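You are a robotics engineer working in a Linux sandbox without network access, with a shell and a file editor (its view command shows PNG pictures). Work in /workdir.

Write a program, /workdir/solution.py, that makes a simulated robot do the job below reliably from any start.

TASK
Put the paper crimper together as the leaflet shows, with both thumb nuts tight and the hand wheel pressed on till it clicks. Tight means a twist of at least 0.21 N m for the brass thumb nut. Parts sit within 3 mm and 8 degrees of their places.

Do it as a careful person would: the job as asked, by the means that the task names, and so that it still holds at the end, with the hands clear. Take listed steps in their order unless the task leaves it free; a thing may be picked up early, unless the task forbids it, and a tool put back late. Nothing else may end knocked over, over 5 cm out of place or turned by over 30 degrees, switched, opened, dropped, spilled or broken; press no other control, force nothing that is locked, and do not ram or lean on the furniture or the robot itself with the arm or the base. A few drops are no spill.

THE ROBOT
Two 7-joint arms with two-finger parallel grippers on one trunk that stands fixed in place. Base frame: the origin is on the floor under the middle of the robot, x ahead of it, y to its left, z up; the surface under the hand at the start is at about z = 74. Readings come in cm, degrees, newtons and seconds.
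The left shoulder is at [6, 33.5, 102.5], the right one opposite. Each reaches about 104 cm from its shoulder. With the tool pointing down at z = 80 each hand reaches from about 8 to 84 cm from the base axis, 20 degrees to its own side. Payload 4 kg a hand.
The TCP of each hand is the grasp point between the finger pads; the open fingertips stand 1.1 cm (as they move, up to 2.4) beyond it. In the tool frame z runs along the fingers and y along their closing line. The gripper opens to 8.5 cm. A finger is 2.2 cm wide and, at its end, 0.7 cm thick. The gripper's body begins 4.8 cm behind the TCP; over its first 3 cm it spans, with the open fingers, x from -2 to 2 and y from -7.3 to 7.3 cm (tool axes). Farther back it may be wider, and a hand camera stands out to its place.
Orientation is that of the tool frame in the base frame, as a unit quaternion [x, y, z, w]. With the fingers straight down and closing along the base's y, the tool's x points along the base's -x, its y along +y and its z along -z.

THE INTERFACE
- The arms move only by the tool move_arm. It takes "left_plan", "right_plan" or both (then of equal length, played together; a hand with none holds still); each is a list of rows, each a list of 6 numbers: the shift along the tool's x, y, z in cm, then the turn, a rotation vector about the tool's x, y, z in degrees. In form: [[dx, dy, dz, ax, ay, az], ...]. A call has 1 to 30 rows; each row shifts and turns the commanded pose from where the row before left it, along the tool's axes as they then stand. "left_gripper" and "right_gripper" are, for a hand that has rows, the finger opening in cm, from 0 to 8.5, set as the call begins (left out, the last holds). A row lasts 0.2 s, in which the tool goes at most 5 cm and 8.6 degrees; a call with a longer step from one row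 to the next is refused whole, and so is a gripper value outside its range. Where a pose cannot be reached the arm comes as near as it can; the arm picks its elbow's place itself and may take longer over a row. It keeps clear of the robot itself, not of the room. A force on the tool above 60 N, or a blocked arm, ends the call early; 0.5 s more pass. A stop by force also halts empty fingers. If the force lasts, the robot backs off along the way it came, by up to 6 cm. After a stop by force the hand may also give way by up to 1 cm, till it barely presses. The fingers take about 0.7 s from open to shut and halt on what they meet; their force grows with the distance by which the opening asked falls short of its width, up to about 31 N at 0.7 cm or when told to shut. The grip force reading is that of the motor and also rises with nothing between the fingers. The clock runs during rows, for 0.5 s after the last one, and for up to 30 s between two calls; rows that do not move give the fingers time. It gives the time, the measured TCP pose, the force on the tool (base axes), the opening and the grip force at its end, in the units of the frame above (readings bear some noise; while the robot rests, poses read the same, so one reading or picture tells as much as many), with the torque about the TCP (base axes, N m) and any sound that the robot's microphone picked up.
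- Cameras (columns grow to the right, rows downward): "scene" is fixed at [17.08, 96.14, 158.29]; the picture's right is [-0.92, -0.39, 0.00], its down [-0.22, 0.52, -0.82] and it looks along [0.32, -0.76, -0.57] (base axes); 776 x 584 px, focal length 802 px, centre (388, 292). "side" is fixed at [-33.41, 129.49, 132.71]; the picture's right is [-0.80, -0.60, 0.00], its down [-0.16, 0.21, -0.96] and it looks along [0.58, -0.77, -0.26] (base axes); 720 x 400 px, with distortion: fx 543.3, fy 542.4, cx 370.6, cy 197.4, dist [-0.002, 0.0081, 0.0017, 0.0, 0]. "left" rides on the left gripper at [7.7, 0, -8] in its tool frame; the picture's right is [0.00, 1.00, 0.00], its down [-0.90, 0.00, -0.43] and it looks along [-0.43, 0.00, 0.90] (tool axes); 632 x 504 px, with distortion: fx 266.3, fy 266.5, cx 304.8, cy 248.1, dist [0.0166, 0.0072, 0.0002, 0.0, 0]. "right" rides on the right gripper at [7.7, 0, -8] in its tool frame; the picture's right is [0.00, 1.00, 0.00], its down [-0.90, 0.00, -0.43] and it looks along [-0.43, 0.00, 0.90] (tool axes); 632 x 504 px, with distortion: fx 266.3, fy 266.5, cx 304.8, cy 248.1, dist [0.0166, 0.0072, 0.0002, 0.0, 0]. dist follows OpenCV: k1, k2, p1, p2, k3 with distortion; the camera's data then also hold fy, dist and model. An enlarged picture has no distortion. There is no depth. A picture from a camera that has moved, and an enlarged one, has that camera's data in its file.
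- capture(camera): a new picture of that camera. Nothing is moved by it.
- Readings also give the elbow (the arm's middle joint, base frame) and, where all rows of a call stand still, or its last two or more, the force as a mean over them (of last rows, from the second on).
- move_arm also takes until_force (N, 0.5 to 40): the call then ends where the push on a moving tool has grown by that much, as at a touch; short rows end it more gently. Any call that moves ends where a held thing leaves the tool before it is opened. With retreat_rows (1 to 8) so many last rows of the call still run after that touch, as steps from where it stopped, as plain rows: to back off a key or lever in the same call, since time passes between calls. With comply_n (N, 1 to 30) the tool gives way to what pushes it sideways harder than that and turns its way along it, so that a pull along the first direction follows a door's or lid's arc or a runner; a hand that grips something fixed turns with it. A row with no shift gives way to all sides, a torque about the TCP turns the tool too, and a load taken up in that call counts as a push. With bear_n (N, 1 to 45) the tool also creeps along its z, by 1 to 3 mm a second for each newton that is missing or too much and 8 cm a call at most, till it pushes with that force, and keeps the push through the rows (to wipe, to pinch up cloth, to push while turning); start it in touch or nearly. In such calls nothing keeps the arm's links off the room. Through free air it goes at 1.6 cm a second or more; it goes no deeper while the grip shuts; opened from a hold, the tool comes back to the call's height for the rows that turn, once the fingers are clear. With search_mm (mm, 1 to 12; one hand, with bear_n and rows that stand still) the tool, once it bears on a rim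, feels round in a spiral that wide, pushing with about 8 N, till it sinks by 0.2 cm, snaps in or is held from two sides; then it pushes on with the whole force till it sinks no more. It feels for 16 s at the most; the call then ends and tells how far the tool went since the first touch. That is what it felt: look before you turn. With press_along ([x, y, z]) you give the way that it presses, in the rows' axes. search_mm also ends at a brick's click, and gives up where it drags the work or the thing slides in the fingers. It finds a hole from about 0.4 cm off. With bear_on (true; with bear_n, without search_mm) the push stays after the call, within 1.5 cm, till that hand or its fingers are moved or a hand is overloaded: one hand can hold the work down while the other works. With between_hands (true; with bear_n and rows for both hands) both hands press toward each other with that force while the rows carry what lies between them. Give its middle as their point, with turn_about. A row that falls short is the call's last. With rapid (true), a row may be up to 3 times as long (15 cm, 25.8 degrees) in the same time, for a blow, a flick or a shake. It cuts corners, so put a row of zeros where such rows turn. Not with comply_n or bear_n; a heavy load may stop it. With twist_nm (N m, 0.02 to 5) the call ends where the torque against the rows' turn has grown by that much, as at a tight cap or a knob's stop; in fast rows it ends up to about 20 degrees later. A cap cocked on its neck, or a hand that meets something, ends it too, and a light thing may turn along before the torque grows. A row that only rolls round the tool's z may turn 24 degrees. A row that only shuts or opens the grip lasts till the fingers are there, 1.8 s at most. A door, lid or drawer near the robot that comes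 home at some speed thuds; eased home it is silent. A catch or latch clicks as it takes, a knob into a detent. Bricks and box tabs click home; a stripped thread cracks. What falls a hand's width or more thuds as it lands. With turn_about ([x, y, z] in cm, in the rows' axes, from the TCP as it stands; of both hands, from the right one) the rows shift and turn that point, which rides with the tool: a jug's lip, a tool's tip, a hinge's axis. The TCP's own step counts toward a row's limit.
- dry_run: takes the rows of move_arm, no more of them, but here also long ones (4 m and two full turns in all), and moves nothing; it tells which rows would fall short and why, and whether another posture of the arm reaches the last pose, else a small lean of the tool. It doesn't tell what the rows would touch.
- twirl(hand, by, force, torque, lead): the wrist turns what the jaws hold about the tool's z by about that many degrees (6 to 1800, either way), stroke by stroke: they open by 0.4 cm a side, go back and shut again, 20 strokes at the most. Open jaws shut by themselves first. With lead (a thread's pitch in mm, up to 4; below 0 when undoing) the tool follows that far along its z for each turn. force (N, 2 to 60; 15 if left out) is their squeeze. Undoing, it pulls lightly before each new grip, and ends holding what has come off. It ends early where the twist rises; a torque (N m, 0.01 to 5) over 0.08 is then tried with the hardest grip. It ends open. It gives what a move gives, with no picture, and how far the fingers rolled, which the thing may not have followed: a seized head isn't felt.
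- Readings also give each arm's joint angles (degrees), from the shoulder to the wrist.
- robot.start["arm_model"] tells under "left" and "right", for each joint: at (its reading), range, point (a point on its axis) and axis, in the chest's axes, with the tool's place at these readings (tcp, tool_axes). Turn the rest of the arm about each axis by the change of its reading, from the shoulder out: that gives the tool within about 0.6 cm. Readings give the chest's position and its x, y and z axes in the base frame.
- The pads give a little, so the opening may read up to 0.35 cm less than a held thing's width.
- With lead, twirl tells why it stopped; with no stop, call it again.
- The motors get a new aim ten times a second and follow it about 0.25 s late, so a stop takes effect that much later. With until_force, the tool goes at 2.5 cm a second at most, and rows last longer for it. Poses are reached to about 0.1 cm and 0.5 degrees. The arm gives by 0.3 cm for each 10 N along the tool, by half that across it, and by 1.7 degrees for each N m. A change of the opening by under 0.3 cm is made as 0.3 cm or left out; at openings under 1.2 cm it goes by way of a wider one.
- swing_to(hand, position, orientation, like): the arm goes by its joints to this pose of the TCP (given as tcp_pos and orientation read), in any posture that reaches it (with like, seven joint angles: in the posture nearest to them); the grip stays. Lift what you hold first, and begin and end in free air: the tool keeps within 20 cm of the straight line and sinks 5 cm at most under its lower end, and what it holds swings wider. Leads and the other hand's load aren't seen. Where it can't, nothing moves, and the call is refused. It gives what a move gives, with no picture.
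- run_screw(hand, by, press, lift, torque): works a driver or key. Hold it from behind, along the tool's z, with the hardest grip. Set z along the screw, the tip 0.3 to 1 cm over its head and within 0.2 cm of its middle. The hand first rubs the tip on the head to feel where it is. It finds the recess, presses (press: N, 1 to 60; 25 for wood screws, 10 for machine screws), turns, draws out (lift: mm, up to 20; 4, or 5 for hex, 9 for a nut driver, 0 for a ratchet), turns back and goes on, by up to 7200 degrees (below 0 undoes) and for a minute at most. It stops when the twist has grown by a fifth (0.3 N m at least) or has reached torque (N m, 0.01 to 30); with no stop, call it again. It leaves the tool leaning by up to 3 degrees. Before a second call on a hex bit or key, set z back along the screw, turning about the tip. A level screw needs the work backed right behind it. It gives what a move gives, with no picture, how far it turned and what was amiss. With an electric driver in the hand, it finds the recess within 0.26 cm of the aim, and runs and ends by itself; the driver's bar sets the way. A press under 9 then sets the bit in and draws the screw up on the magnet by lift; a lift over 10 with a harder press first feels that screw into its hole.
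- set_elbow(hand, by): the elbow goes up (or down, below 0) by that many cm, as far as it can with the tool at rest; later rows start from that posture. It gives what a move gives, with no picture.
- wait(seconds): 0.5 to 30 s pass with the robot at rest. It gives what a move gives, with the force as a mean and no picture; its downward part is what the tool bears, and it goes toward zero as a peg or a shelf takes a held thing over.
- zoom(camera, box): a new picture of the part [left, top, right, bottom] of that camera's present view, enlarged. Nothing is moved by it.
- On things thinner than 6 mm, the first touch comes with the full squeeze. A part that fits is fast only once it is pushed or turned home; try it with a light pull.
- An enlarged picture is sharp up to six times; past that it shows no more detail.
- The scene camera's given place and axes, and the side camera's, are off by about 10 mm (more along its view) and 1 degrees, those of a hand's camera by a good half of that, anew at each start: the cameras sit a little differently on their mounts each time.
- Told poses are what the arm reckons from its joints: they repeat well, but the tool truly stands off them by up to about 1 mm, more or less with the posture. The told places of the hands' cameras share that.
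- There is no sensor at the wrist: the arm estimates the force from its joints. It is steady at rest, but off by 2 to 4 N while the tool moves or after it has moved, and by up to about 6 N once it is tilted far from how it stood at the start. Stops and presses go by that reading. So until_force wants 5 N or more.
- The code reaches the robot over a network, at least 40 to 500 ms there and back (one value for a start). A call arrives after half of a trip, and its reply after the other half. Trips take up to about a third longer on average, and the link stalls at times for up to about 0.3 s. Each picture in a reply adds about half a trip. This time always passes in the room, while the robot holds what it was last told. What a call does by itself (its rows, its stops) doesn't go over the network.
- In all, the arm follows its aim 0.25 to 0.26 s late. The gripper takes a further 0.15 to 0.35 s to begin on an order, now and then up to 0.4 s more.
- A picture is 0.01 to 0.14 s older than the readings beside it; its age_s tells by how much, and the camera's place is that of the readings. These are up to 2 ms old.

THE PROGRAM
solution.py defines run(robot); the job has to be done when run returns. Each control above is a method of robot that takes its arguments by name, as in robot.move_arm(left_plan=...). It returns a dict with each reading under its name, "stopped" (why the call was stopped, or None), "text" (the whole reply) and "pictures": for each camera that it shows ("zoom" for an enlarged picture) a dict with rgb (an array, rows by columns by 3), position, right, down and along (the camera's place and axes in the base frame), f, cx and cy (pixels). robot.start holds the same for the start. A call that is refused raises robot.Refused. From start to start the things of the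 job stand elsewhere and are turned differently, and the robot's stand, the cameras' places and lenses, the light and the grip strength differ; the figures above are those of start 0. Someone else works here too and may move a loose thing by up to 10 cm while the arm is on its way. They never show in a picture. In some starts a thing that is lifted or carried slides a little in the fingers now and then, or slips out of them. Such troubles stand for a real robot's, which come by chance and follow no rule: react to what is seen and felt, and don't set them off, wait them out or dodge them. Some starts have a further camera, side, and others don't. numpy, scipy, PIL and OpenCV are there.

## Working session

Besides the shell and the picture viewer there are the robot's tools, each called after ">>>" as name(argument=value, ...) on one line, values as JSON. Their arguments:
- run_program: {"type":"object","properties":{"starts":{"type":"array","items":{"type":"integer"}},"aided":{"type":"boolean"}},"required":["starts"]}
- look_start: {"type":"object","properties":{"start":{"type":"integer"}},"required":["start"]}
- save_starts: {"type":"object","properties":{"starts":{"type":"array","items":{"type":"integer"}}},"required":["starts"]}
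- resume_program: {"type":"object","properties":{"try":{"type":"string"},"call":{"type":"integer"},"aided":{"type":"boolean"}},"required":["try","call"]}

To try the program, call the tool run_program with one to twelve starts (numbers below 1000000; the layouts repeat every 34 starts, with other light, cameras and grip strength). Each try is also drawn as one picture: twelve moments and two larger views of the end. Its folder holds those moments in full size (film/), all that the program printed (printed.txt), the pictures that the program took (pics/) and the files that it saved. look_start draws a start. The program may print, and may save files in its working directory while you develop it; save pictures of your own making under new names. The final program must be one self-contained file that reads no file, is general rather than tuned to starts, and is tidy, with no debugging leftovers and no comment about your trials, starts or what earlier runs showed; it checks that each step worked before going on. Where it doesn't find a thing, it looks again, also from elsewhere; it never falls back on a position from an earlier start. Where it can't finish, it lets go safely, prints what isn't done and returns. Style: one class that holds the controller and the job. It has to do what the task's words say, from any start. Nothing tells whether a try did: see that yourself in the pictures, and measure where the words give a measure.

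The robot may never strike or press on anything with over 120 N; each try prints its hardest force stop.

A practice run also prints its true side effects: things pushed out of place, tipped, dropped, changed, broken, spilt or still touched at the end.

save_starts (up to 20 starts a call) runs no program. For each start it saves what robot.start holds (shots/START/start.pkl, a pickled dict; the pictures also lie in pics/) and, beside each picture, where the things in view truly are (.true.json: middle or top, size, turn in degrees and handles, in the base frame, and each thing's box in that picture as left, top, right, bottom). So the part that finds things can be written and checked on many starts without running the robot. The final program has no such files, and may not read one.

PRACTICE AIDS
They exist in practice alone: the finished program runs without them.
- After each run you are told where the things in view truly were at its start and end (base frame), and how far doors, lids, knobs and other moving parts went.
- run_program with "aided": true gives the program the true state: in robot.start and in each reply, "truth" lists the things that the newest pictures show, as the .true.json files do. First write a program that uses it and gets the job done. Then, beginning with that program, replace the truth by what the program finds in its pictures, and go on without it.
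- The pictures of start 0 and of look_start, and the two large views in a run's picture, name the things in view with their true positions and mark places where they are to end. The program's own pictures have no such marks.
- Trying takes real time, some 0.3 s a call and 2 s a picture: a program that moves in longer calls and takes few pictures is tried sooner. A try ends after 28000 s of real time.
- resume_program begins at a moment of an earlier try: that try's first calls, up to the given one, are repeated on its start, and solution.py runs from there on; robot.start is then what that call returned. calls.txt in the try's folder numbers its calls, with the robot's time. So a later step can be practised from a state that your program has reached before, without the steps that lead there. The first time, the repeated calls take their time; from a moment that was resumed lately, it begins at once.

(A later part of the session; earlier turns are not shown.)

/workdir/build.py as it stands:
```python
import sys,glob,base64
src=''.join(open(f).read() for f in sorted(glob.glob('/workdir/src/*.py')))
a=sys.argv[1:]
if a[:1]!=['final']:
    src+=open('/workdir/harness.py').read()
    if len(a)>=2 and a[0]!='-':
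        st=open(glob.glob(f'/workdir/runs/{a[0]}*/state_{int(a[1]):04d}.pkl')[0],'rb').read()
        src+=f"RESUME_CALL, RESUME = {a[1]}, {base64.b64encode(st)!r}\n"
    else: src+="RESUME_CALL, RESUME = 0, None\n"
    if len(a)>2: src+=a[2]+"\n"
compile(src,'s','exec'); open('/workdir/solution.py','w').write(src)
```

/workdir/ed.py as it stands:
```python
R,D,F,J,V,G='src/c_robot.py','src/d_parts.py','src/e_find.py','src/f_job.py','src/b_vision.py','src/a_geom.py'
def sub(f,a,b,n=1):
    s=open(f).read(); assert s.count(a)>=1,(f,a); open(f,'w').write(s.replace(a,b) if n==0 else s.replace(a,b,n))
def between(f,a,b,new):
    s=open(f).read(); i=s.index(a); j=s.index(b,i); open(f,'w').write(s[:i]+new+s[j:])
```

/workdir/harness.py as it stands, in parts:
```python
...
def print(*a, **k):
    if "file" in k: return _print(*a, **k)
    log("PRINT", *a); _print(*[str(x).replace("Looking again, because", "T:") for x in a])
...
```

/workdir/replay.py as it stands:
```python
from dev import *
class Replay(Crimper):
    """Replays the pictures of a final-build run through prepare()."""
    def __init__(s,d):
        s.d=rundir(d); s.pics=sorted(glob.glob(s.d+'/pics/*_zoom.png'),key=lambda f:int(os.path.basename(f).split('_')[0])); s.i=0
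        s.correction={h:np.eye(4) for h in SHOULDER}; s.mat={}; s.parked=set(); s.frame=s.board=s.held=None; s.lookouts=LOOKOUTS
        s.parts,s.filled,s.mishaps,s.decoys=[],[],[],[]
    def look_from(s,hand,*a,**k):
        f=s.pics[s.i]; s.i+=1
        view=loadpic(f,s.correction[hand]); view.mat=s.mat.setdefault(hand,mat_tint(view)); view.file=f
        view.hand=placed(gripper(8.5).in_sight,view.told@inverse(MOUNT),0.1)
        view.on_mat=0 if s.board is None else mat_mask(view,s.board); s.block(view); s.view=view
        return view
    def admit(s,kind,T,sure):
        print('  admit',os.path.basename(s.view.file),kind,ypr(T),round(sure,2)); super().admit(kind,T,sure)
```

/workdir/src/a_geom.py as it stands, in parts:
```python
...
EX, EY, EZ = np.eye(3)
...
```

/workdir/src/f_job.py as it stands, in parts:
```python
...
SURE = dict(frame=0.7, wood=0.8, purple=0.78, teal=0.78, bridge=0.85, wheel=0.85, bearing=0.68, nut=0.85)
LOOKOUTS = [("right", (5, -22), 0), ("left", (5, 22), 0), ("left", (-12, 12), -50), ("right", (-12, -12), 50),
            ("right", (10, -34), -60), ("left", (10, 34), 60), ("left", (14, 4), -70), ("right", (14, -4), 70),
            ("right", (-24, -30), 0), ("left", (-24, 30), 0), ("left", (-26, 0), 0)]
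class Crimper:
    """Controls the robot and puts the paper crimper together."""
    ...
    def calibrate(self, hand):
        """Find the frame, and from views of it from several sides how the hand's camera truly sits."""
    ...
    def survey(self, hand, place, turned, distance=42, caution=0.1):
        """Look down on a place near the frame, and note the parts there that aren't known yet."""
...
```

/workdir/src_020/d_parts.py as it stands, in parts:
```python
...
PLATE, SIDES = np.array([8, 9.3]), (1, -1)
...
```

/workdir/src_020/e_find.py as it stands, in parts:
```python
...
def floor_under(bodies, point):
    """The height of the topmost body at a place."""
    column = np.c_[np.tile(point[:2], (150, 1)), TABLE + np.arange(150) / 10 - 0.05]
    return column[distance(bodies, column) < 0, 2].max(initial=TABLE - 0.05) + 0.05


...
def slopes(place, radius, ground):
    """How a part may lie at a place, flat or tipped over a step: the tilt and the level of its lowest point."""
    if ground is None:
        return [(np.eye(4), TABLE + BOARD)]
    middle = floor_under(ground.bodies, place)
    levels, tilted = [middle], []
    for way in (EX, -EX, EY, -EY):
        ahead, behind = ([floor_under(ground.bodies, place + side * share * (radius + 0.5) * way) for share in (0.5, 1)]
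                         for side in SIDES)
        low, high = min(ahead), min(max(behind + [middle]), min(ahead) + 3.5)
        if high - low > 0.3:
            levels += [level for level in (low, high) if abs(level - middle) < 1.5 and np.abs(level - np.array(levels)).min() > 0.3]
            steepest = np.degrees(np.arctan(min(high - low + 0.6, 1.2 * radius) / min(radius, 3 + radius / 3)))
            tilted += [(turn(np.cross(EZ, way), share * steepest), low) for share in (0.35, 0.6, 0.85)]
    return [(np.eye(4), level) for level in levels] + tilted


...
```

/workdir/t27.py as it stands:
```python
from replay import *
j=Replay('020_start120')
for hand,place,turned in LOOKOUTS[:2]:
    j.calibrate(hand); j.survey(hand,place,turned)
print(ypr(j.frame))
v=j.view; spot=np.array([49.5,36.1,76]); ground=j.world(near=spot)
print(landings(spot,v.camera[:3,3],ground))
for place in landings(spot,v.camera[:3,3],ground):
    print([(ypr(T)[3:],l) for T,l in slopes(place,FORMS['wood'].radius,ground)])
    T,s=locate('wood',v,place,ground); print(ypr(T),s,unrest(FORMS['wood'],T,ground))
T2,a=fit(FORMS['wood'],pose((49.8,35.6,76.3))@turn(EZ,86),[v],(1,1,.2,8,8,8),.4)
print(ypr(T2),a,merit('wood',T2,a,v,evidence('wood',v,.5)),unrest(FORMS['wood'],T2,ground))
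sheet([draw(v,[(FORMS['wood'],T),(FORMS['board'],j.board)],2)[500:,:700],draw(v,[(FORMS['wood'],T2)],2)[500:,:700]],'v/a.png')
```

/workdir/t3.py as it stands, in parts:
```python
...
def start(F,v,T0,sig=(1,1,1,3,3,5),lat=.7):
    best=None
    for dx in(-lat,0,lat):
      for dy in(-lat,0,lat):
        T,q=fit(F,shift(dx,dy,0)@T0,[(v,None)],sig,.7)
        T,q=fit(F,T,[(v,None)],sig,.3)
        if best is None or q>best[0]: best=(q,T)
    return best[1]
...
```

View /workdir/v/a.png

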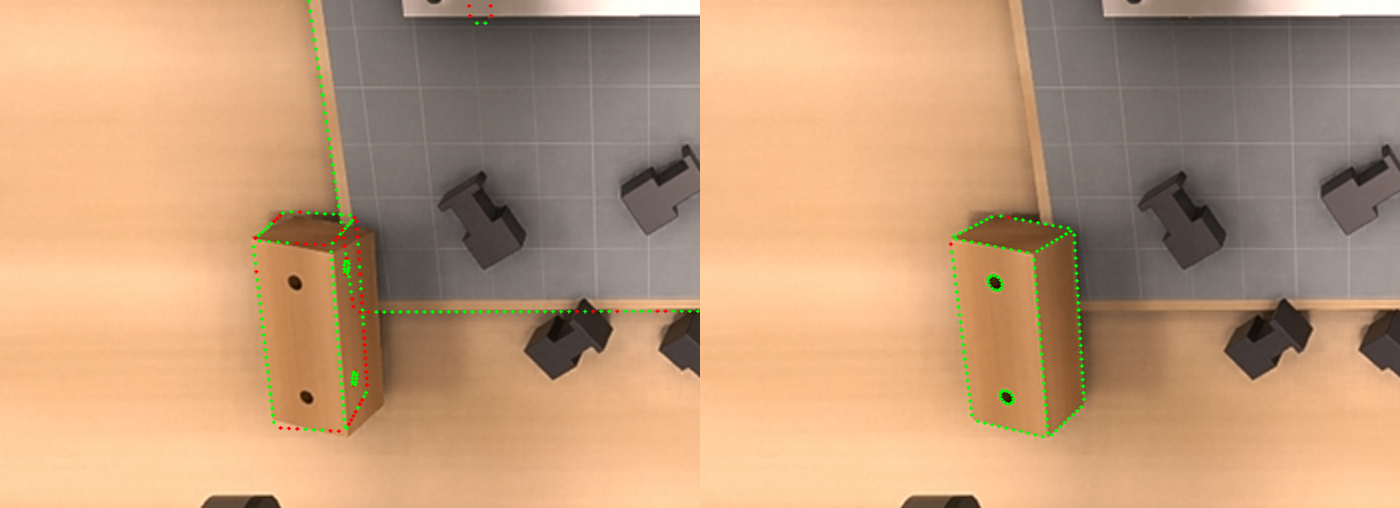

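```bash
cd /workdir && grep -v "^  #" runs/019_start86/log.txt | head -14 | cut -c1-220; ls shots; cat runs/020_start115/printed.txt; wc -l runs/020_start115/calls.txt; grep -n -v "move_arm\|zoom\|twirl" runs/020_start115/calls.txt
```

```text
survey ('right', (5, -22), 0) {} {'purple': 1, 'bridge': 1, 'wood': 1, 'bearing': 4}
survey ('left', (5, 22), 0) {} {'wood': 1}
survey ('right', (5, -22), 0) {'caution': 0.1} {'wood': 1}
survey ('left', (5, 22), 0) {'caution': 0.1} {'wood': 1}
survey ('left', (-12, 12), -50) {'caution': 0.1} {'wood': 1}
survey ('right', (-12, -12), 50) {'caution': 0.1} {'wood': 1}
survey ('right', (10, -34), -60) {'caution': 0.1} {'wood': 1}
survey ('left', (10, 34), 60) {'caution': 0.1} {'wood': 1}
survey ('left', (14, 4), -70) {'caution': 0.1} {'wood': 1}
survey ('right', (14, -4), 70) {'caution': 0.1} {'wood': 1}
survey ('right', (-24, -30), 0) {'caution': 0.1} {'wood': 1}
survey ('left', (-24, 30), 0) {'caution': 0.1} {'wood': 1}
survey ('left', (-26, 0), 0) {'caution': 0.1} {'wood': 1}
survey ('right', (5, -22), 0) {'caution': 0} {'wood': 1}
0
1
10
11
12
13
14
15
16
17
18
19
2
3
4
5
6
7
8
9
Looking again, because the left arm can't get clear
Looking again, because the left arm can't get clear
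Looking again, because it found no way there; nothing moved
Looking again, because it found no way there; nothing moved
Looking again, because it found no way there; nothing moved
Looking again, because it found no way there; nothing moved
The crimper is put together.
321 runs/020_start115/calls.txt
103:103 229.8 s set_elbow
169:169 358.5 s set_elbow
178:178 371.9 s set_elbow
182:182 376.1 s set_elbow
186:186 379.5 s set_elbow
190:190 382.7 s set_elbow
194:194 386.1 s set_elbow
198:198 389.3 s set_elbow
201:201 401.4 s swing_to
```

View /workdir/runs/020_start115/film.png

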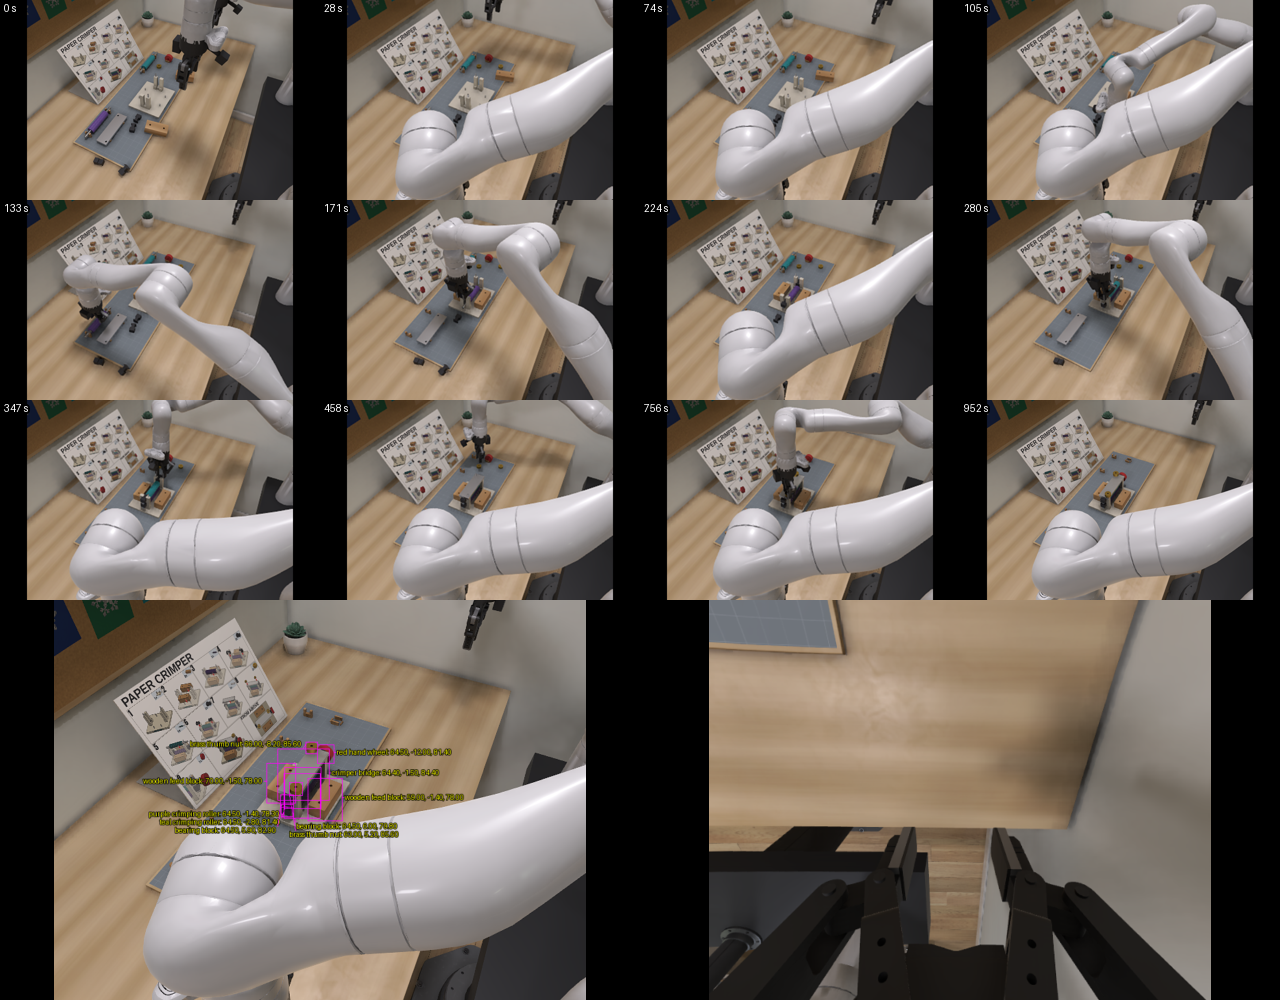

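```bash
cd /workdir && export OMP_NUM_THREADS=1 OPENBLAS_NUM_THREADS=1; python3 - <<'E'
from ed import *
sub(F,'''        ahead, behind = ([floor_under(ground.bodies, place + side * share * (radius + 0.5) * way) for share in (0.5, 1)]
                         for side in SIDES)
''','''        probes = (radius + 0.5) * np.array([(0.5, 0), (1, 0), (0.35, 0.5), (0.35, -0.5)]) @ [way, np.cross(EZ, way)]
        ahead, behind = ([floor_under(ground.bodies, place + side * probe) for probe in probes] for side in SIDES)
''')
E
python3 t27.py | tail -9; cat start0/pics/000_scene.json | head -30; ls start0 start0/pics shots/18 shots/18/pics; cat shots/18/pics/*scene.true.json | head -60
```

```text
  admit 029_zoom.png bearing [ 55.059  27.661  75.742  -0.037   0.027 120.982] 1.02
  admit 029_zoom.png bearing [56.527 19.126 75.752 -0.077 -0.15  32.857] 1.01
  admit 029_zoom.png bearing [ 48.082  17.203  75.307   0.292 -28.626 -44.233] 0.81
  admit 029_zoom.png bearing [ 48.777  23.919  75.403 -18.908   0.748  40.614] 0.86
[59.61  -1.416 74.847 -0.004 -0.008  0.144]
[array([50.749, 35.08 , 78.667])]
[(array([0., 0., 0.]), np.float64(78.2)), (array([0., 0., 0.]), np.float64(77.5)), (array([ 0.  , 14.16,  0.  ]), np.float64(74.0)), (array([ 0.   , 24.275,  0.   ]), np.float64(74.0)), (array([ 0.   , 34.389,  0.   ]), np.float64(74.0)), (array([  0.  , -14.16,   0.  ]), np.float64(74.0)), (array([  0.   , -24.275,   0.   ]), np.float64(74.0)), (array([  0.   , -34.389,   0.   ]), np.float64(74.0)), (array([-14.16,   0.  ,   0.  ]), np.float64(74.0)), (array([-24.275,   0.   ,   0.   ]), np.float64(74.0)), (array([-34.389,   0.   ,   0.   ]), np.float64(74.0)), (array([14.16,  0.  ,  0.  ]), np.float64(74.0)), (array([24.275,  0.   ,  0.   ]), np.float64(74.0)), (array([34.389,  0.   ,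  0.   ]), np.float64(74.0))]
[49.929 35.688 76.412 -1.598 16.083 85.342] 1.0405746344002098 0
[49.921 35.843 76.299 -2.537 -3.845 84.38 ] 0.43265622677189286 0.6986343402838023 0.25336736824527295
{"position": [17.08, 96.14, 158.29], "right": [-0.9191, -0.3941, 0.0], "down": [-0.2233, 0.5208, -0.824], "along": [0.3248, -0.7573, -0.5666], "f": 802.3, "cx": 388.0, "cy": 292.0, "age_s": 0.132}shots/18:
pics
start.pkl

shots/18/pics:
000_left.json
000_left.png
000_left.true.json
000_right.json
000_right.png
000_right.true.json
000_scene.json
000_scene.png
000_scene.true.json
000_side.json
000_side.png
000_side.true.json

start0:
pics

start0/pics:
000_left.json
000_left.png
000_right.json
000_right.png
000_scene.json
000_scene.png
000_side.json
000_side.png
{"time_s": 0.0, "things": [{"name": "wooden feed block", "centre": [49.8, 35.6, 76.3], "size": [9.6, 4.2, 3.4], "yaw": 176.0, "tilt": 17, "foot_top_z": [74.0, 78.7], "box": [397, 461, 499, 528]}, {"name": "wooden feed block", "centre": [55.5, -36.3, 76.6], "size": [9.6, 4.2, 3.4], "yaw": 18.0, "tilt": 0, "foot_top_z": [74.9, 78.3], "box": [232, 170, 291, 210]}, {"name": "purple crimping roller", "centre": [73.8, 22.0, 76.7], "size": [3.0, 3.0, 18.0], "yaw": -3.0, "tilt": 90, "foot_top_z": [75.2, 78.2], "box": [182, 396, 222, 524]}, {"name": "teal crimping roller", "centre": [73.8, -25.1, 76.7], "size": [3.0, 3.0, 20.2], "yaw": 3.0, "tilt": 90, "foot_top_z": [75.2, 78.2], "box": [152, 207, 178, 275]}, {"name": "bearing block", "centre": [47.9, 17.2, 75.3], "size": [3.7, 2.2, 1.9], "yaw": 46.0, "tilt": 29, "foot_top_z": [74.0, 76.7], "box": [388, 363, 419, 398]}, {"name": "bearing block", "centre": [55.0, 27.6, 75.9], "size": [3.7, 2.2, 1.9], "yaw": -149.0, "tilt": 0, "foot_top_z": [74.9, 76.8], "box": [359, 434, 394, 473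]}, {"name": "bearing block", "centre": [48.7, 23.9, 75.5], "size": [3.7, 2.2, 1.9], "yaw": 130.0, "tilt": 18, "foot_top_z": [74.0, 76.9], "box": [398, 400, 436, 437]}, {"name": "bearing block", "centre": [56.4, 19.1, 75.9], "size": [3.7, 2.2, 1.9], "yaw": 123.0, "tilt": 0, "foot_top_z": [74.9, 76.8], "box": [326, 387, 361, 421]}, {"name": "crimper bridge", "centre": [66.5, 22.0, 76.3], "size": [16.0, 4.8, 0.8], "yaw": -90.0, "tilt": 0, "foot_top_z": [75.9, 76.7], "box": [234, 386, 304, 504]}, {"name": "brass thumb nut", "centre": [48.9, -24.5, 74.9], "size": [2.8, 2.8, 1.5], "yaw": -139.0, "tilt": 20, "foot_top_z": [73.6, 76.3], "box": [306, 216, 323, 229]}, {"name": "brass thumb nut", "centre": [57.5, -24.8, 75.6], "size": [2.8, 2.8, 1.5], "yaw": -47.0, "tilt": 0, "foot_top_z": [74.9, 76.4], "box": [255, 219, 273, 233]}, {"name": "red hand wheel", "centre": [65.0, -32.4, 77.1], "size": [4.4, 4.4, 1.8], "yaw": 0.0, "tilt": 90, "foot_top_z": [74.7, 79.5], "box": [199, 192, 226, 218]}, {"name": "crimper frame", "centre": [59.5, -1.5, 80.4], "size": [18.6, 16.0, 11.0], "yaw": -90.0, "tilt": 0, "foot_top_z": [74.9, 85.9], "box": [217, 227, 354, 368]}, {"name": "crimper project board", "centre": [64.0, -1.5, 75.7], "size": [72.0, 28.0, 3.4], "yaw": -90.0, "tilt": 0, "foot_top_z": [74.0, 77.4], "box": [136, 192, 430, 578]}]}
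```

```bash
cd /workdir && export OMP_NUM_THREADS=1 OPENBLAS_NUM_THREADS=1; cat > t28.py <<'E'
from replay import *
from multiprocessing import Pool
NAMES={'wooden feed block':'wood','purple crimping roller':'purple','teal crimping roller':'teal','bearing block':'bearing','crimper bridge':'bridge','brass thumb nut':'nut','red hand wheel':'wheel'}
def one(d):
    n=int(d.split('start')[1])%34; truth={}
    for f in glob.glob(f'shots/{n}/pics/*.true.json'):
        for t in json.load(open(f))['things']:
            if t['name'] in NAMES: truth[tuple(t['centre'])]=(NAMES[t['name']],t['tilt'])
    j=Replay(d); got=[]
    def admit(kind,T,s): got.append((kind,T,s+0.1)); Crimper.admit(j,kind,T,s)
    j.admit=admit
    try:
        for hand,place,turned in LOOKOUTS[:2]:
            j.calibrate(hand); j.survey(hand,place,turned)
    except Exception as e: return f'{d} ERR {e}'
    out=[];used=set()
    for c,(kind,tilt) in truth.items():
        c=np.array(c)+(np.array([0,1.1,0]) if kind=='teal' else 0)
        m=[(s,np.linalg.norm(T[:3,3]-c),i) for i,(k,T,s) in enumerate(got) if k==kind and np.linalg.norm(T[:3,3]-c)<1.5]
        if not m: out.append(f'MISS {kind} {c} t{tilt}'); continue
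        used|={x[2] for x in m}; s,e,_=max(m)
        if s<SURE[kind]+0.13 or e>0.4: out.append(f'{kind} {c} t{tilt} s{s:.2f} e{e:.2f}')
    for i,(k,T,s) in enumerate(got):
        if i not in used and s>SURE[k]-0.03: out.append(f'FALSE {k} {T[:3,3].round(1)} {s:.2f}')
    return f'{d}: '+'; '.join(out)
if __name__=='__main__':
    ds=[d for r in sys.argv[1:] for d in sorted(glob.glob(f'runs/{r}*'))]
    with Pool(2) as p:
        for r in p.imap(one,ds): print(r,flush=True)
E
nohup python3 t28.py 020 019 018 > o1.txt 2>&1 &
python3 build.py - - "DROP, FAST = 0, True"
```

```text
(no output)
```

>>> run_program(starts=[115,120])

```text
start 115: the program ran to its end; ended at 609 s after 275 calls; force stops 0; side effects: none; picture: runs/021_start115/film.png
truly, at the start (base frame, cm): wooden feed block middle [54.6, 13.7, 76.6], turned 16.0 degrees; wooden feed block middle [56.2, -23.0, 76.6], turned -166.0 degrees; purple crimping roller middle [78.8, 22.0, 76.7], turned -1.0 degrees; teal crimping roller middle [78.8, -25.1, 76.7], turned 4.0 degrees; bearing block middle [67.9, 36.7, 75.1], turned 12.0 degrees; bearing block middle [57.2, 35.3, 75.6], turned 68.0 degrees; bearing block middle [64.0, 17.7, 75.9], turned 105.0 degrees; bearing block middle [64.8, 12.4, 75.9], turned -90.0 degrees; crimper bridge middle [71.5, 22.0, 76.3], turned -90.0 degrees; brass thumb nut middle [72.4, -24.6, 75.6], turned 26.0 degrees; brass thumb nut middle [61.5, -30.0, 75.6], turned -4.0 degrees; red hand wheel middle [70.0, -32.4, 77.1], turned 0.0 degrees; crimper frame middle [64.5, -1.5, 80.4], turned -90.0 degrees
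truly, at the end (base frame, cm): wooden feed block middle [70.0, -1.5, 78.0], turned -90.0 degrees; wooden feed block middle [59.0, -1.4, 78.0], turned -90.0 degrees; purple crimping roller middle [64.5, -1.4, 78.3], turned 179.0 degrees; teal crimping roller middle [64.5, -2.4, 81.4], turned 179.0 degrees; bearing block middle [64.5, -8.8, 82.9], turned -90.0 degrees; bearing block middle [64.5, -8.9, 79.8], turned -90.0 degrees; bearing block middle [64.5, 6.0, 79.8], turned 90.0 degrees; bearing block middle [64.5, 5.9, 82.9], turned 90.0 degrees; crimper bridge middle [64.4, -1.4, 84.4], turned -90.0 degrees; brass thumb nut middle [66.0, -8.2, 86.1], turned 75.0 degrees; brass thumb nut middle [63.0, 5.2, 86.1], turned 44.0 degrees; red hand wheel middle [64.5, -11.6, 81.4], turned 0.0 degrees
The crimper is put together.
calls 275 clock 609.3 done 12

start 120: the program ran to its end; ended at 570 s after 256 calls; force stops 0; side effects: none; picture: runs/021_start120/film.png
truly, at the start (base frame, cm): wooden feed block middle [49.8, 35.6, 76.3], turned 176.0 degrees; wooden feed block middle [55.5, -36.3, 76.6], turned 18.0 degrees; purple crimping roller middle [73.8, 22.0, 76.7], turned -3.0 degrees; teal crimping roller middle [73.8, -25.1, 76.7], turned 2.0 degrees; bearing block middle [47.9, 17.2, 75.3], turned 46.0 degrees; bearing block middle [55.0, 27.6, 75.9], turned -149.0 degrees; bearing block middle [48.7, 23.9, 75.5], turned 130.0 degrees; bearing block middle [56.4, 19.1, 75.9], turned 123.0 degrees; crimper bridge middle [66.5, 22.0, 76.3], turned -90.0 degrees; brass thumb nut middle [48.9, -24.5, 74.9], turned -139.0 degrees; brass thumb nut middle [57.5, -24.8, 75.6], turned -47.0 degrees; red hand wheel middle [65.0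, -32.4, 77.1], turned 0.0 degrees; crimper frame middle [59.5, -1.5, 80.4], turned -90.0 degrees; crimper project board middle [64.0, -1.5, 75.7], turned -90.0 degrees
truly, at the end (base frame, cm): wooden feed block middle [54.1, -1.6, 78.0], turned 90.0 degrees; wooden feed block middle [65.1, -1.5, 78.0], turned 90.0 degrees; purple crimping roller middle [59.5, -1.5, 78.3], turned 0.0 degrees; teal crimping roller middle [59.5, -2.4, 81.4], turned 0.0 degrees; bearing block middle [59.5, -8.8, 82.9], turned -90.0 degrees; bearing block middle [59.5, -8.9, 79.8], turned -90.0 degrees; bearing block middle [59.5, 5.9, 82.9], turned 90.0 degrees; bearing block middle [59.6, 5.9, 79.8], turned 90.0 degrees; crimper bridge middle [59.6, -1.5, 84.4], turned 90.0 degrees; brass thumb nut middle [58.0, 5.2, 86.1], turned -105.0 degrees; brass thumb nut middle [61.0, -8.2, 86.1], turned 75.0 degrees; red hand wheel middle [59.5, -11.6, 81.4], turned 0.0 degrees
The crimper is put together.
calls 256 clock 570.3 done 12
```

```bash
cd /workdir && sed -n 155,206p runs/020_start115/calls.txt | tr '\n' ';'; cat > solution.py <<'E'
def run(robot):
    print(robot.start["text"][:1800])
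E
cat o1.txt
```

```text
155 330.5 s move_arm;156 332.8 s move_arm;157 334.2 s move_arm;158 338.8 s move_arm;159 338.9 s zoom;160 340.1 s move_arm;161 342.4 s move_arm;162 344.6 s move_arm;163 344.6 s zoom;164 346.6 s move_arm;165 348.0 s move_arm;166 348.0 s zoom;167 352.4 s move_arm;168 356.6 s move_arm;169 358.5 s set_elbow;170 358.6 s zoom;171 360.4 s move_arm;172 362.3 s move_arm;173 364.4 s move_arm;174 365.7 s move_arm;175 369.5 s move_arm;176 370.3 s move_arm;177 370.3 s zoom;178 371.9 s set_elbow;179 373.7 s move_arm;180 374.5 s move_arm;181 374.5 s zoom;182 376.1 s set_elbow;183 377.1 s move_arm;184 377.9 s move_arm;185 377.9 s zoom;186 379.5 s set_elbow;187 380.3 s move_arm;188 381.0 s move_arm;189 381.1 s zoom;190 382.7 s set_elbow;191 383.7 s move_arm;192 384.5 s move_arm;193 384.6 s zoom;194 386.1 s set_elbow;195 386.9 s move_arm;196 387.7 s move_arm;197 387.8 s zoom;198 389.3 s set_elbow;199 390.1 s move_arm;200 390.9 s move_arm;201 401.4 s swing_to;202 408.0 s move_arm;203 410.9 s move_arm;204 411.0 s zoom;205 414.3 s move_arm;206 415.8 s move_arm;runs/020_start106: bearing [70.1 27.8 75.9] t0 s0.73 e0.13
runs/020_start107: FALSE bearing [ 65.4 -40.1  77. ] 0.69
runs/020_start108: 
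runs/020_start109: MISS nut [ 66.8 -20.3  75.6] t0; FALSE bearing [ 70.2 -39.9  77. ] 0.66
runs/020_start110: MISS nut [ 60.8 -20.3  75.6] t0
runs/020_start111: 
runs/020_start114: 
runs/020_start115: FALSE bearing [ 70.3 -35.1  77.1] 0.70
runs/020_start116: 
runs/020_start118: 
runs/020_start119: 
runs/020_start120: 
runs/019_start76: MISS nut [ 60.8 -20.3  75.6] t0
runs/019_start77: 
runs/019_start78: 
runs/019_start79: 
runs/019_start80: 
runs/019_start81: 
runs/019_start82: 
runs/019_start83: 
runs/019_start84: 
runs/019_start85: 
runs/019_start86: 
runs/019_start87: 
runs/018_start34: 
runs/018_start35: MISS nut [ 72.  -20.1  75.6] t0
runs/018_start36: bearing [58.  45.3 75.6] t21 s0.89 e0.43
runs/018_start37: bearing [72.9 46.5 75.3] t29 s0.94 e0.41
runs/018_start38: 
runs/018_start39: 
runs/018_start40: 
runs/018_start41: MISS nut [ 66.8 -20.3  75.6] t0
runs/018_start42: MISS nut [ 60.8 -20.3  75.6] t0
runs/018_start43: bearing [69.8 25.7 75.9] t0 s0.99 e1.15
runs/018_start44: 
runs/018_start45: purple [73.8 32.  76.7] t90 s0.98 e0.50; bearing [68.9 43.4 75.9] t0 s1.07 e0.49; bridge [66.5 32.  76.3] t0 s1.14 e0.42; FALSE bearing [ 65.3 -25.   76.9] 0.65
```

>>> resume_program(try="020_start115", call=168)

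```text
start 115: the program ran to its end; ended at 357 s after 0 calls; force stops 0; side effects: none; picture: runs/022_start115/film.png
truly, at the start (base frame, cm): wooden feed block middle [54.6, 13.7, 76.6], turned 16.0 degrees; wooden feed block middle [56.2, -23.0, 76.6], turned -166.0 degrees; purple crimping roller middle [78.8, 22.0, 76.7], turned -1.0 degrees; teal crimping roller middle [78.8, -25.1, 76.7], turned 4.0 degrees; bearing block middle [67.9, 36.7, 75.1], turned 12.0 degrees; bearing block middle [57.2, 35.3, 75.6], turned 68.0 degrees; bearing block middle [64.0, 17.7, 75.9], turned 105.0 degrees; bearing block middle [64.8, 12.4, 75.9], turned -90.0 degrees; crimper bridge middle [71.5, 22.0, 76.3], turned -90.0 degrees; brass thumb nut middle [72.4, -24.6, 75.6], turned 26.0 degrees; brass thumb nut middle [61.5, -30.0, 75.6], turned -4.0 degrees; red hand wheel middle [70.0, -32.4, 77.1], turned 0.0 degrees; crimper frame middle [64.5, -1.5, 80.4], turned -90.0 degrees
truly, at the end (base frame, cm): wooden feed block middle [70.0, -1.5, 78.0], turned -90.0 degrees; wooden feed block middle [59.0, -1.4, 78.0], turned -90.0 degrees; purple crimping roller middle [64.5, -1.4, 78.3], turned 180.0 degrees; teal crimping roller middle [64.5, -2.5, 81.4], turned 180.0 degrees; bearing block middle [64.5, -8.8, 82.9], turned -90.0 degrees; bearing block middle [64.5, -8.8, 79.9], turned -90.0 degrees; bearing block middle [64.5, 5.9, 79.9], turned 90.0 degrees; bearing block middle [64.5, 5.8, 82.9], turned 90.0 degrees; crimper bridge middle [71.5, 22.0, 76.3], turned -90.0 degrees; brass thumb nut middle [72.4, -24.6, 75.6], turned 26.0 degrees; brass thumb nut middle [61.5, -30.0, 75.6], turned -4.0 degrees; red hand wheel middle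 [70.0, -32.4, 77.1], turned 0.0 degrees; crimper project board middle [69.0, -1.5, 75.7], turned -90.0 degrees; crimper frame middle [64.5, -1.5, 80.4], turned -90.0 degrees; crimper leaflet middle [95.1, -8.4, 87.3], turned -92.0 degrees; glue stick middle [103.5, 50.5, 78.8], turned -100.0 degrees
clock: 356.6
left_tcp_pos: [71.53, 22.7, 82.14]
left_orientation: [-0.704, 0.707, -0.045, -0.046]
left_wrist_force: [-0.8, 1.3, 0.7]
left_torque: [-0.32, -0.17, 0.13]
left_grip_width: 5.77
left_finger_force: 0.0
left_joint angles: [165.2, -69.5, 121.9, 51.7, 47.1, 76.8, 63.8]
left_elbow: [44.3, 41.5, 117.72]
right_tcp_pos: [42.03, -51.98, 99.2]
right_orientation: [1.0, 0.0, -0.001, 0.002]
right_wrist_force: [0.3, 2.1, 1.2]
right_torque: [-0.17, 0.0, 0.21]
right_grip_width: 2.68
right_finger_force: 0.1
right_joint angles: [-31.0, 16.7, -4.1, 97.2, 1.5, 66.2, 26.4]
right_elbow: [16.01, -39.6, 142.81]
left joints allow a turn about the tool's z of: [120.0, -250.0]
chest position: [0.0, 0.0, 102.48]
chest axes: [[1.0, 0.0, 0.0], [0.0, 1.0, 0.0], [0.0, 0.0, 1.0]]
```

>>> resume_program(try="020_start115", call=175)

```text
start 115: the program ran to its end; ended at 370 s after 0 calls; force stops 0; side effects: crimper bridge is still touched; picture: runs/023_start115/film.png
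truly, at the start (base frame, cm): wooden feed block middle [54.6, 13.7, 76.6], turned 16.0 degrees; wooden feed block middle [56.2, -23.0, 76.6], turned -166.0 degrees; purple crimping roller middle [78.8, 22.0, 76.7], turned -1.0 degrees; teal crimping roller middle [78.8, -25.1, 76.7], turned 4.0 degrees; bearing block middle [67.9, 36.7, 75.1], turned 12.0 degrees; bearing block middle [57.2, 35.3, 75.6], turned 68.0 degrees; bearing block middle [64.0, 17.7, 75.9], turned 105.0 degrees; bearing block middle [64.8, 12.4, 75.9], turned -90.0 degrees; crimper bridge middle [71.5, 22.0, 76.3], turned -90.0 degrees; brass thumb nut middle [72.4, -24.6, 75.6], turned 26.0 degrees; brass thumb nut middle [61.5, -30.0, 75.6], turned -4.0 degrees; red hand wheel middle [70.0, -32.4, 77.1], turned 0.0 degrees; crimper frame middle [64.5, -1.5, 80.4], turned -90.0 degrees
truly, at the end (base frame, cm): wooden feed block middle [70.0, -1.5, 78.0], turned -90.0 degrees; wooden feed block middle [59.0, -1.4, 78.0], turned -90.0 degrees; purple crimping roller middle [64.5, -1.4, 78.3], turned 180.0 degrees; teal crimping roller middle [64.5, -2.5, 81.4], turned 180.0 degrees; bearing block middle [64.5, -8.8, 82.9], turned -90.0 degrees; bearing block middle [64.5, 5.9, 79.9], turned 90.0 degrees; bearing block middle [64.5, 5.8, 82.9], turned 90.0 degrees; crimper bridge middle [67.4, 8.6, 88.9], turned -90.0 degrees; brass thumb nut middle [72.4, -24.6, 75.6], turned 26.0 degrees; brass thumb nut middle [61.5, -30.0, 75.6], turned -4.0 degrees; red hand wheel middle [70.0, -32.4, 77.1], turned 0.0 degrees; crimper frame middle [64.5, -1.5, 80.4], turned -90.0 degrees; crimper project board middle [69.0, -1.5, 75.7], turned -90.0 degrees; crimper leaflet middle [95.1, -8.4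, 87.3], turned -92.0 degrees
clock: 369.5
left_tcp_pos: [67.43, 8.67, 90.38]
left_orientation: [-0.704, 0.707, -0.048, -0.048]
left_wrist_force: [-1.1, 1.4, 0.0]
left_torque: [-0.29, -0.13, 0.01]
left_grip_width: 4.81
left_finger_force: 27.8
left_joint angles: [175.2, -71.7, 95.6, 49.7, 66.9, 92.1, 44.6]
left_elbow: [45.7, 35.1, 116.32]
left hand out of reach, approached as far as the arm can: row 15 (row 15: joint 1 at its end (1 is at the shoulder); short by 1.6 cm and 0.0 degrees)
right_tcp_pos: [42.04, -51.97, 99.21]
right_orientation: [1.0, 0.0, -0.001, 0.002]
right_wrist_force: [0.4, 2.2, 1.2]
right_torque: [-0.19, 0.03, 0.21]
right_grip_width: 2.68
right_finger_force: 0.1
right_joint angles: [-31.0, 16.6, -4.1, 97.2, 1.5, 66.2, 26.4]
right_elbow: [16.01, -39.6, 142.81]
left joints allow a turn about the tool's z of: [130.0, -220.0]
chest position: [0.0, 0.0, 102.48]
chest axes: [[1.0, 0.0, 0.0], [0.0, 1.0, 0.0], [0.0, 0.0, 1.0]]
```

```bash
cd /workdir && cat > t29.py <<'E'
import pickle,glob,numpy as np,sys
from types import SimpleNamespace
np.set_printoptions(precision=0,suppress=True,linewidth=200)
for r in sys.argv[1:]:
  for d in sorted(glob.glob(f'runs/{r}*')):
    L=sorted(glob.glob(d+'/look_*.pkl')); S=[pickle.load(open(f,'rb'))[1] for f in L]
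    if not S: continue
    o=[]
    for h in('left','right'):
        J=np.array([s[h+'_joint angles'] for s in S])
        t=f'{h} j1 {J[:,0].min():.0f}..{J[:,0].max():.0f} j2 {J[:,1].min():.0f}..{J[:,1].max():.0f} j3 {J[:,2].min():.0f}..{J[:,2].max():.0f} j5 {J[:,4].min():.0f}..{J[:,4].max():.0f}'
        neg=np.flatnonzero(J[:,1]<0)
        if len(neg): k=neg[0]; t+=f' NEG at {L[k][-8:-4]} {J[max(k-1,0)]} {np.array(S[max(k-1,0)][h+"_tcp_pos"])} -> {J[k]} {np.array(S[k][h+"_tcp_pos"])}'
        o.append(t)
    print(d[5:],' | '.join(o))
E
python3 t29.py 021 019 018 017 | cut -c1-330; python3 - <<'E'
import pickle
for n in range(20):
    s=pickle.load(open(f'/workdir/shots/{n}/start.pkl','rb')); print(n,s['left_joint angles'],s['right_joint angles'])
print([ (j['range']) for j in s['arm_model']['left']['joints']] if 'joints' in s['arm_model']['left'] else s['arm_model']['left'])
E
```

```text
021_start115 left j1 -40..94 j2 16..67 j3 -39..66 j5 -46..39 | right j1 -61..37 j2 16..70 j3 -46..16 j5 -13..42
021_start120 left j1 -31..62 j2 16..61 j3 -39..24 j5 -40..31 | right j1 -46..56 j2 16..65 j3 -37..24 j5 -19..34
019_start76 left j1 -18..97 j2 16..58 j3 -15..65 j5 -52..18 | right j1 -43..37 j2 16..67 j3 -43..14 j5 -25..50
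019_start77 left j1 -27..82 j2 16..73 j3 -34..67 j5 -79..32 | right j1 -35..68 j2 16..72 j3 -26..41 j5 -38..27
019_start78 left j1 -49..80 j2 -0..68 j3 -50..54 j5 -59..33 NEG at 0281 [ -6.  18.  30.  98. -10.  67.  38.] [42. 52. 99.] -> [15. -0. 16. 99.  0. 81.  1.] [ 37.  34. 109.] | right j1 -32..48 j2 0..65 j3 -30..38 j5 -41..36
019_start79 left j1 -27..90 j2 -8..70 j3 -23..63 j5 -69..30 NEG at 0353 [-9. 17. 25. 98. -8. 66. 36.] [42. 52. 99.] -> [  4.  -7.  14. 106.   2.  82.  10.] [ 32.  38. 109.] | right j1 -26..52 j2 -4..64 j3 -23..45 j5 -42..26 NEG at 0350 [24. 45. -7. 36.  5. 85. 70.] [ 67.  -3. 107.] -> [ 26.  -4.   3. 103.   0.  81. -23.] [ 32. -
019_start80 left j1 -52..108 j2 -31..73 j3 -49..108 j5 -47..42 NEG at 0149 [108.  32.  69. 109. -16.  38. -37.] [40. -1. 96.] -> [102. -31. 108.  99.  31.  73.  -2.] [42. 52. 99.] | right j1 -53..91 j2 16..68 j3 -51..36 j5 -31..44
019_start81 left j1 -52..157 j2 -48..64 j3 -34..130 j5 -46..50 NEG at 0185 [ 94.  48.  46. 120.  18.   4.  97.] [42. -1. 81.] -> [113. -22. 130.  99.  18.  68.  12.] [42. 52. 99.] | right j1 -44..94 j2 17..68 j3 -41..54 j5 -34..34
019_start82 left j1 -25..81 j2 16..76 j3 -17..66 j5 -54..26 | right j1 -53..62 j2 16..74 j3 -45..28 j5 -150..76
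019_start83 left j1 -36..92 j2 14..63 j3 -35..63 j5 -40..61 | right j1 -38..48 j2 16..69 j3 -33..27 j5 -30..34
019_start84 left j1 -30..101 j2 16..61 j3 -32..75 j5 -52..22 | right j1 -55..49 j2 16..66 j3 -52..18 j5 -28..46
019_start85 left j1 -68..100 j2 -9..67 j3 -67..73 j5 -61..53 NEG at 0481 [ -5.  18.  31.  98. -10.  67.  38.] [42. 52. 99.] -> [ 14.  -8.  13. 106.   2.  82.  -2.] [ 32.  33. 109.] | right j1 -36..82 j2 -7..74 j3 -35..48 j5 -62..32 NEG at 0478 [ 18.  44. -14.  37.  11.  87.  69.] [ 67.  -7. 108.] -> [ 11.  -6.  -2. 104.  -0.  81
019_start86 left j1 -40..100 j2 -7..64 j3 -36..72 j5 -64..67 NEG at 0048 [-16.  16.  16.  98.  -5.  66.  33.] [42. 52. 99.] -> [  5.  -7.  -4. 105.  -1.  81. -10.] [ 32.  28. 109.] | right j1 -51..65 j2 -8..67 j3 -47..33 j5 -36..76 NEG at 0045 [  9.  48. -38.  35.  30.  93.  62.] [ 68. -11. 108.] -> [-26.  -7. -24. 105.  -3.  81
019_start87 left j1 -21..100 j2 16..60 j3 -28..72 j5 -53..30 | right j1 -52..48 j2 16..70 j3 -48..39 j5 -38..40
018_start34 left j1 -54..64 j2 16..67 j3 -48..44 j5 -47..88 | right j1 -52..36 j2 16..72 j3 -42..21 j5 -20..42
018_start35 left j1 -20..79 j2 16..70 j3 -24..58 j5 -46..84 | right j1 -44..51 j2 16..68 j3 -40..36 j5 -33..41
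018_start36 left j1 -32..98 j2 -10..64 j3 -45..71 j5 -113..29 NEG at 0375 [ -6.  18.  29.  99. -10.  66.  38.] [42. 52. 99.] -> [  8.  -8.  17. 106.   2.  81.   8.] [ 32.  38. 108.] | right j1 -35..61 j2 -5..64 j3 -26..54 j5 -43..30 NEG at 0372 [ 20.  45. -19.  37.  15.  85.  67.] [ 67.  -3. 108.] -> [ 15.  -4.  -8. 103.  -1.  8
018_start37 left j1 -50..94 j2 14..72 j3 -44..64 j5 -83..37 | right j1 -21..90 j2 16..72 j3 -26..41 j5 -87..49
018_start38 left j1 -32..78 j2 16..73 j3 -21..61 j5 -65..20 | right j1 -53..65 j2 16..77 j3 -42..24 j5 -25..78
018_start39 left j1 -22..87 j2 16..62 j3 -20..60 j5 -36..16 | right j1 -69..40 j2 17..67 j3 -84..4 j5 -19..68
018_start40 left j1 -32..87 j2 16..68 j3 -44..61 j5 -46..29 | right j1 -51..82 j2 16..73 j3 -44..34 j5 -13..39
018_start41 left j1 -23..89 j2 16..78 j3 -19..63 j5 -52..15 | right j1 -53..40 j2 16..91 j3 -108..34 j5 -35..90
018_start42 left j1 -24..100 j2 16..66 j3 -21..70 j5 -51..17 | right j1 -68..36 j2 16..67 j3 -81..8 j5 -24..67
018_start43 left j1 -32..78 j2 16..74 j3 -36..60 j5 -121..76 | right j1 -43..39 j2 16..77 j3 -36..25 j5 -25..33
018_start44 left j1 -18..88 j2 16..64 j3 -13..64 j5 -49..10 | right j1 -47..37 j2 17..55 j3 -39..3 j5 -9..37
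018_start45 left j1 -42..35 j2 18..64 j3 -45..-9 j5 6..41 | right j1 -25..47 j2 16..52 j3 -22..11 j5 -8..17
017_start10 left j1 -51..37 j2 3..66 j3 -48..15 j5 -52..44 | right j1 -40..49 j2 4..72 j3 -34..14 j5 -12..61
017_start11 left j1 -37..41 j2 4..64 j3 -48..15 j5 -13..44 | right j1 -44..43 j2 3..63 j3 -41..13 j5 -36..35
017_start12 left j1 -31..45 j2 3..73 j3 -39..20 j5 -13..34 | right j1 -36..49 j2 4..64 j3 -36..23 j5 -65..36
017_start13 left j1 -34..94 j2 3..65 j3 -20..72 j5 -44..15 | right j1 -86..176 j2 -76..87 j3 -106..119 j5 -37..88 NEG at 0319 [  85.   57.   41.   89.    5.   51. -106.] [44.  1. 81.] -> [ 86. -20.  88. 109.  21.  72.  -4.] [ 36. -44. 102.]
017_start14 left j1 -59..25 j2 4..76 j3 -53..-19 j5 1..50 | right j1 -55..31 j2 4..72 j3 -46..-9 j5 2..44
017_start15 left j1 -52..82 j2 3..72 j3 -47..30 j5 -73..38 | right j1 -41..56 j2 3..64 j3 -33..26 j5 -24..108
017_start4 left j1 -46..49 j2 4..76 j3 -42..21 j5 -33..98 | right j1 -57..39 j2 3..72 j3 -46..11 j5 -9..45
017_start5 left j1 -17..54 j2 3..73 j3 -27..81 j5 -60..21 | right j1 -48..62 j2 3..65 j3 -55..21 j5 -61..58
017_start6 left j1 -48..47 j2 3..67 j3 -48..16 j5 -14..40 | right j1 -58..95 j2 3..73 j3 -51..61 j5 -41..62
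017_start7 left j1 -18..47 j2 3..66 j3 -26..30 j5 -24..21 | right j1 -71..34 j2 6..73 j3 -64..16 j5 -13..54
017_start8 left j1 -23..37 j2 4..55 j3 -32..4 j5 -1..25 | right j1 -43..30 j2 4..65 j3 -46..-7 j5 0..38
017_start9 left j1 -17..56 j2 3..76 j3 -29..46 j5 -109..97 | right j1 -30..81 j2 3..71 j3 -39..35 j5 -21..44
0 [-0.5, 23.2, -43.0, 83.3, 15.8, 79.6, 137.0] [-38.1, 29.8, -75.7, 81.4, 28.8, 90.5, 144.7]
1 [5.3, 18.7, -30.1, 84.6, 9.5, 79.1, 144.1] [-30.9, 33.4, -68.7, 88.4, 31.4, 79.8, 139.8]
2 [35.9, 28.5, 66.7, 87.2, -26.3, 81.6, -147.9] [-4.0, 33.5, -44.5, 75.7, 23.2, 79.9, 140.4]
3 [29.3, 26.1, 51.4, 87.2, -20.6, 76.7, -155.9] [27.1, 23.3, -10.4, 73.1, 4.1, 83.9, 142.9]
4 [-15.2, 31.3, -52.6, 81.2, 24.8, 79.5, 142.2] [8.1, 19.8, -30.6, 75.2, 9.9, 87.5, 142.4]
5 [6.1, 21.9, -32.9, 85.0, 12.0, 76.7, 140.2] [-41.7, 39.3, -71.1, 83.7, 37.1, 83.2, 150.4]
6 [-29.0, 19.1, -67.7, 85.6, 17.7, 87.0, 141.5] [-23.2, 33.0, -61.0, 86.1, 29.2, 78.1, 140.0]
7 [3.8, 17.8, -31.0, 83.6, 9.2, 81.0, 144.9] [-39.5, 32.1, -78.8, 84.0, 31.4, 89.2, 142.0]
8 [-8.0, 27.1, -38.8, 80.7, 17.0, 78.1, 148.8] [-27.1, 31.6, -66.8, 81.6, 29.1, 85.3, 141.3]
9 [26.7, 26.2, 45.6, 87.0, -19.0, 74.9, -159.3] [-6.6, 32.8, -44.2, 80.4, 22.8, 75.9, 141.5]
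10 [-32.2, 31.9, -71.9, 82.7, 30.2, 87.0, 141.5] [2.5, 20.4, -36.8, 80.2, 12.2, 83.5, 141.0]
11 [-23.9, 24.4, -53.7, 79.7, 19.5, 85.6, 151.2] [-0.4, 32.5, -39.8, 72.8, 20.2, 81.5, 142.2]
12 [-4.8, 11.7, -31.6, 87.0, 6.1, 83.1, 153.0] [-12.5, 17.4, -48.3, 85.9, 13.1, 82.5, 143.9]
13 [8.6, 16.1, -23.6, 81.3, 6.4, 84.0, 148.0] [-30.6, 35.3, -69.1, 90.7, 33.6, 77.4, 137.6]
14 [-49.0, 24.2, -5.8, 82.7, 2.5, 73.1, -137.0] [-21.0, 31.6, -58.4, 83.7, 27.0, 79.6, 141.6]
15 [-18.9, 21.3, -40.4, 87.9, 14.1, 75.9, 156.9] [-6.5, 31.3, -42.8, 79.5, 21.2, 77.3, 143.3]
16 [-35.1, 26.9, -83.5, 87.6, 26.7, 89.1, 132.0] [-25.5, 31.3, -60.7, 87.7, 27.7, 77.2, 142.2]
17 [-3.3, 7.5, -23.8, 88.2, 3.0, 84.9, 159.3] [-20.9, 31.6, -56.4, 86.6, 26.7, 76.3, 142.1]
18 [-7.0, 28.5, -38.5, 82.1, 17.8, 75.6, 147.5] [-16.8, 28.1, -51.6, 78.5, 21.8, 83.6, 146.1]
19 [-6.2, 28.6, -38.5, 80.6, 17.8, 77.0, 147.1] [-26.0, 30.1, -59.7, 87.8, 26.4, 77.2, 143.8]
{'at': [-6.2, 28.59, -38.45, 80.57, 17.77, 76.96, 147.12], 'range': [[-175.0, 175.0], [-126.0, 126.0], [-175.0, 175.0], [2.0, 145.0], [-175.0, 175.0], [-117.0, 117.0], [-175.0, 175.0]], 'point': [[6.0, 33.0, -12.84], [5.94, 33.53, 0.0], [15.88, 35.26, 18.47], [25.6, 35.81, 37.13], [42.37, 24.27, 32.62], [51.03, 18.66, 30.22], [51.02, 18.64, 13.48]], 'axis': [[0.0, 0.0, -1.0], [-0.108, 0.9941, 0.0], [0.4758, 0.0517, 0.878], [0.4583, 0.8375, -0.2976], [0.8186, -0.5281, -0.2258], [0.5421, 0.8403, -0.0003], [-0.0004, -0.0001, -1.0]], 'slides': [False, False, False, False, False, False, False], 'tcp': [51.01, 18.64, -0.73], 'tool_axes': [[-1.0, -0.0009, 0.0004], [-0.0009, 1.0, -0.0001], [-0.0004, -0.0001, -1.0]]}
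```

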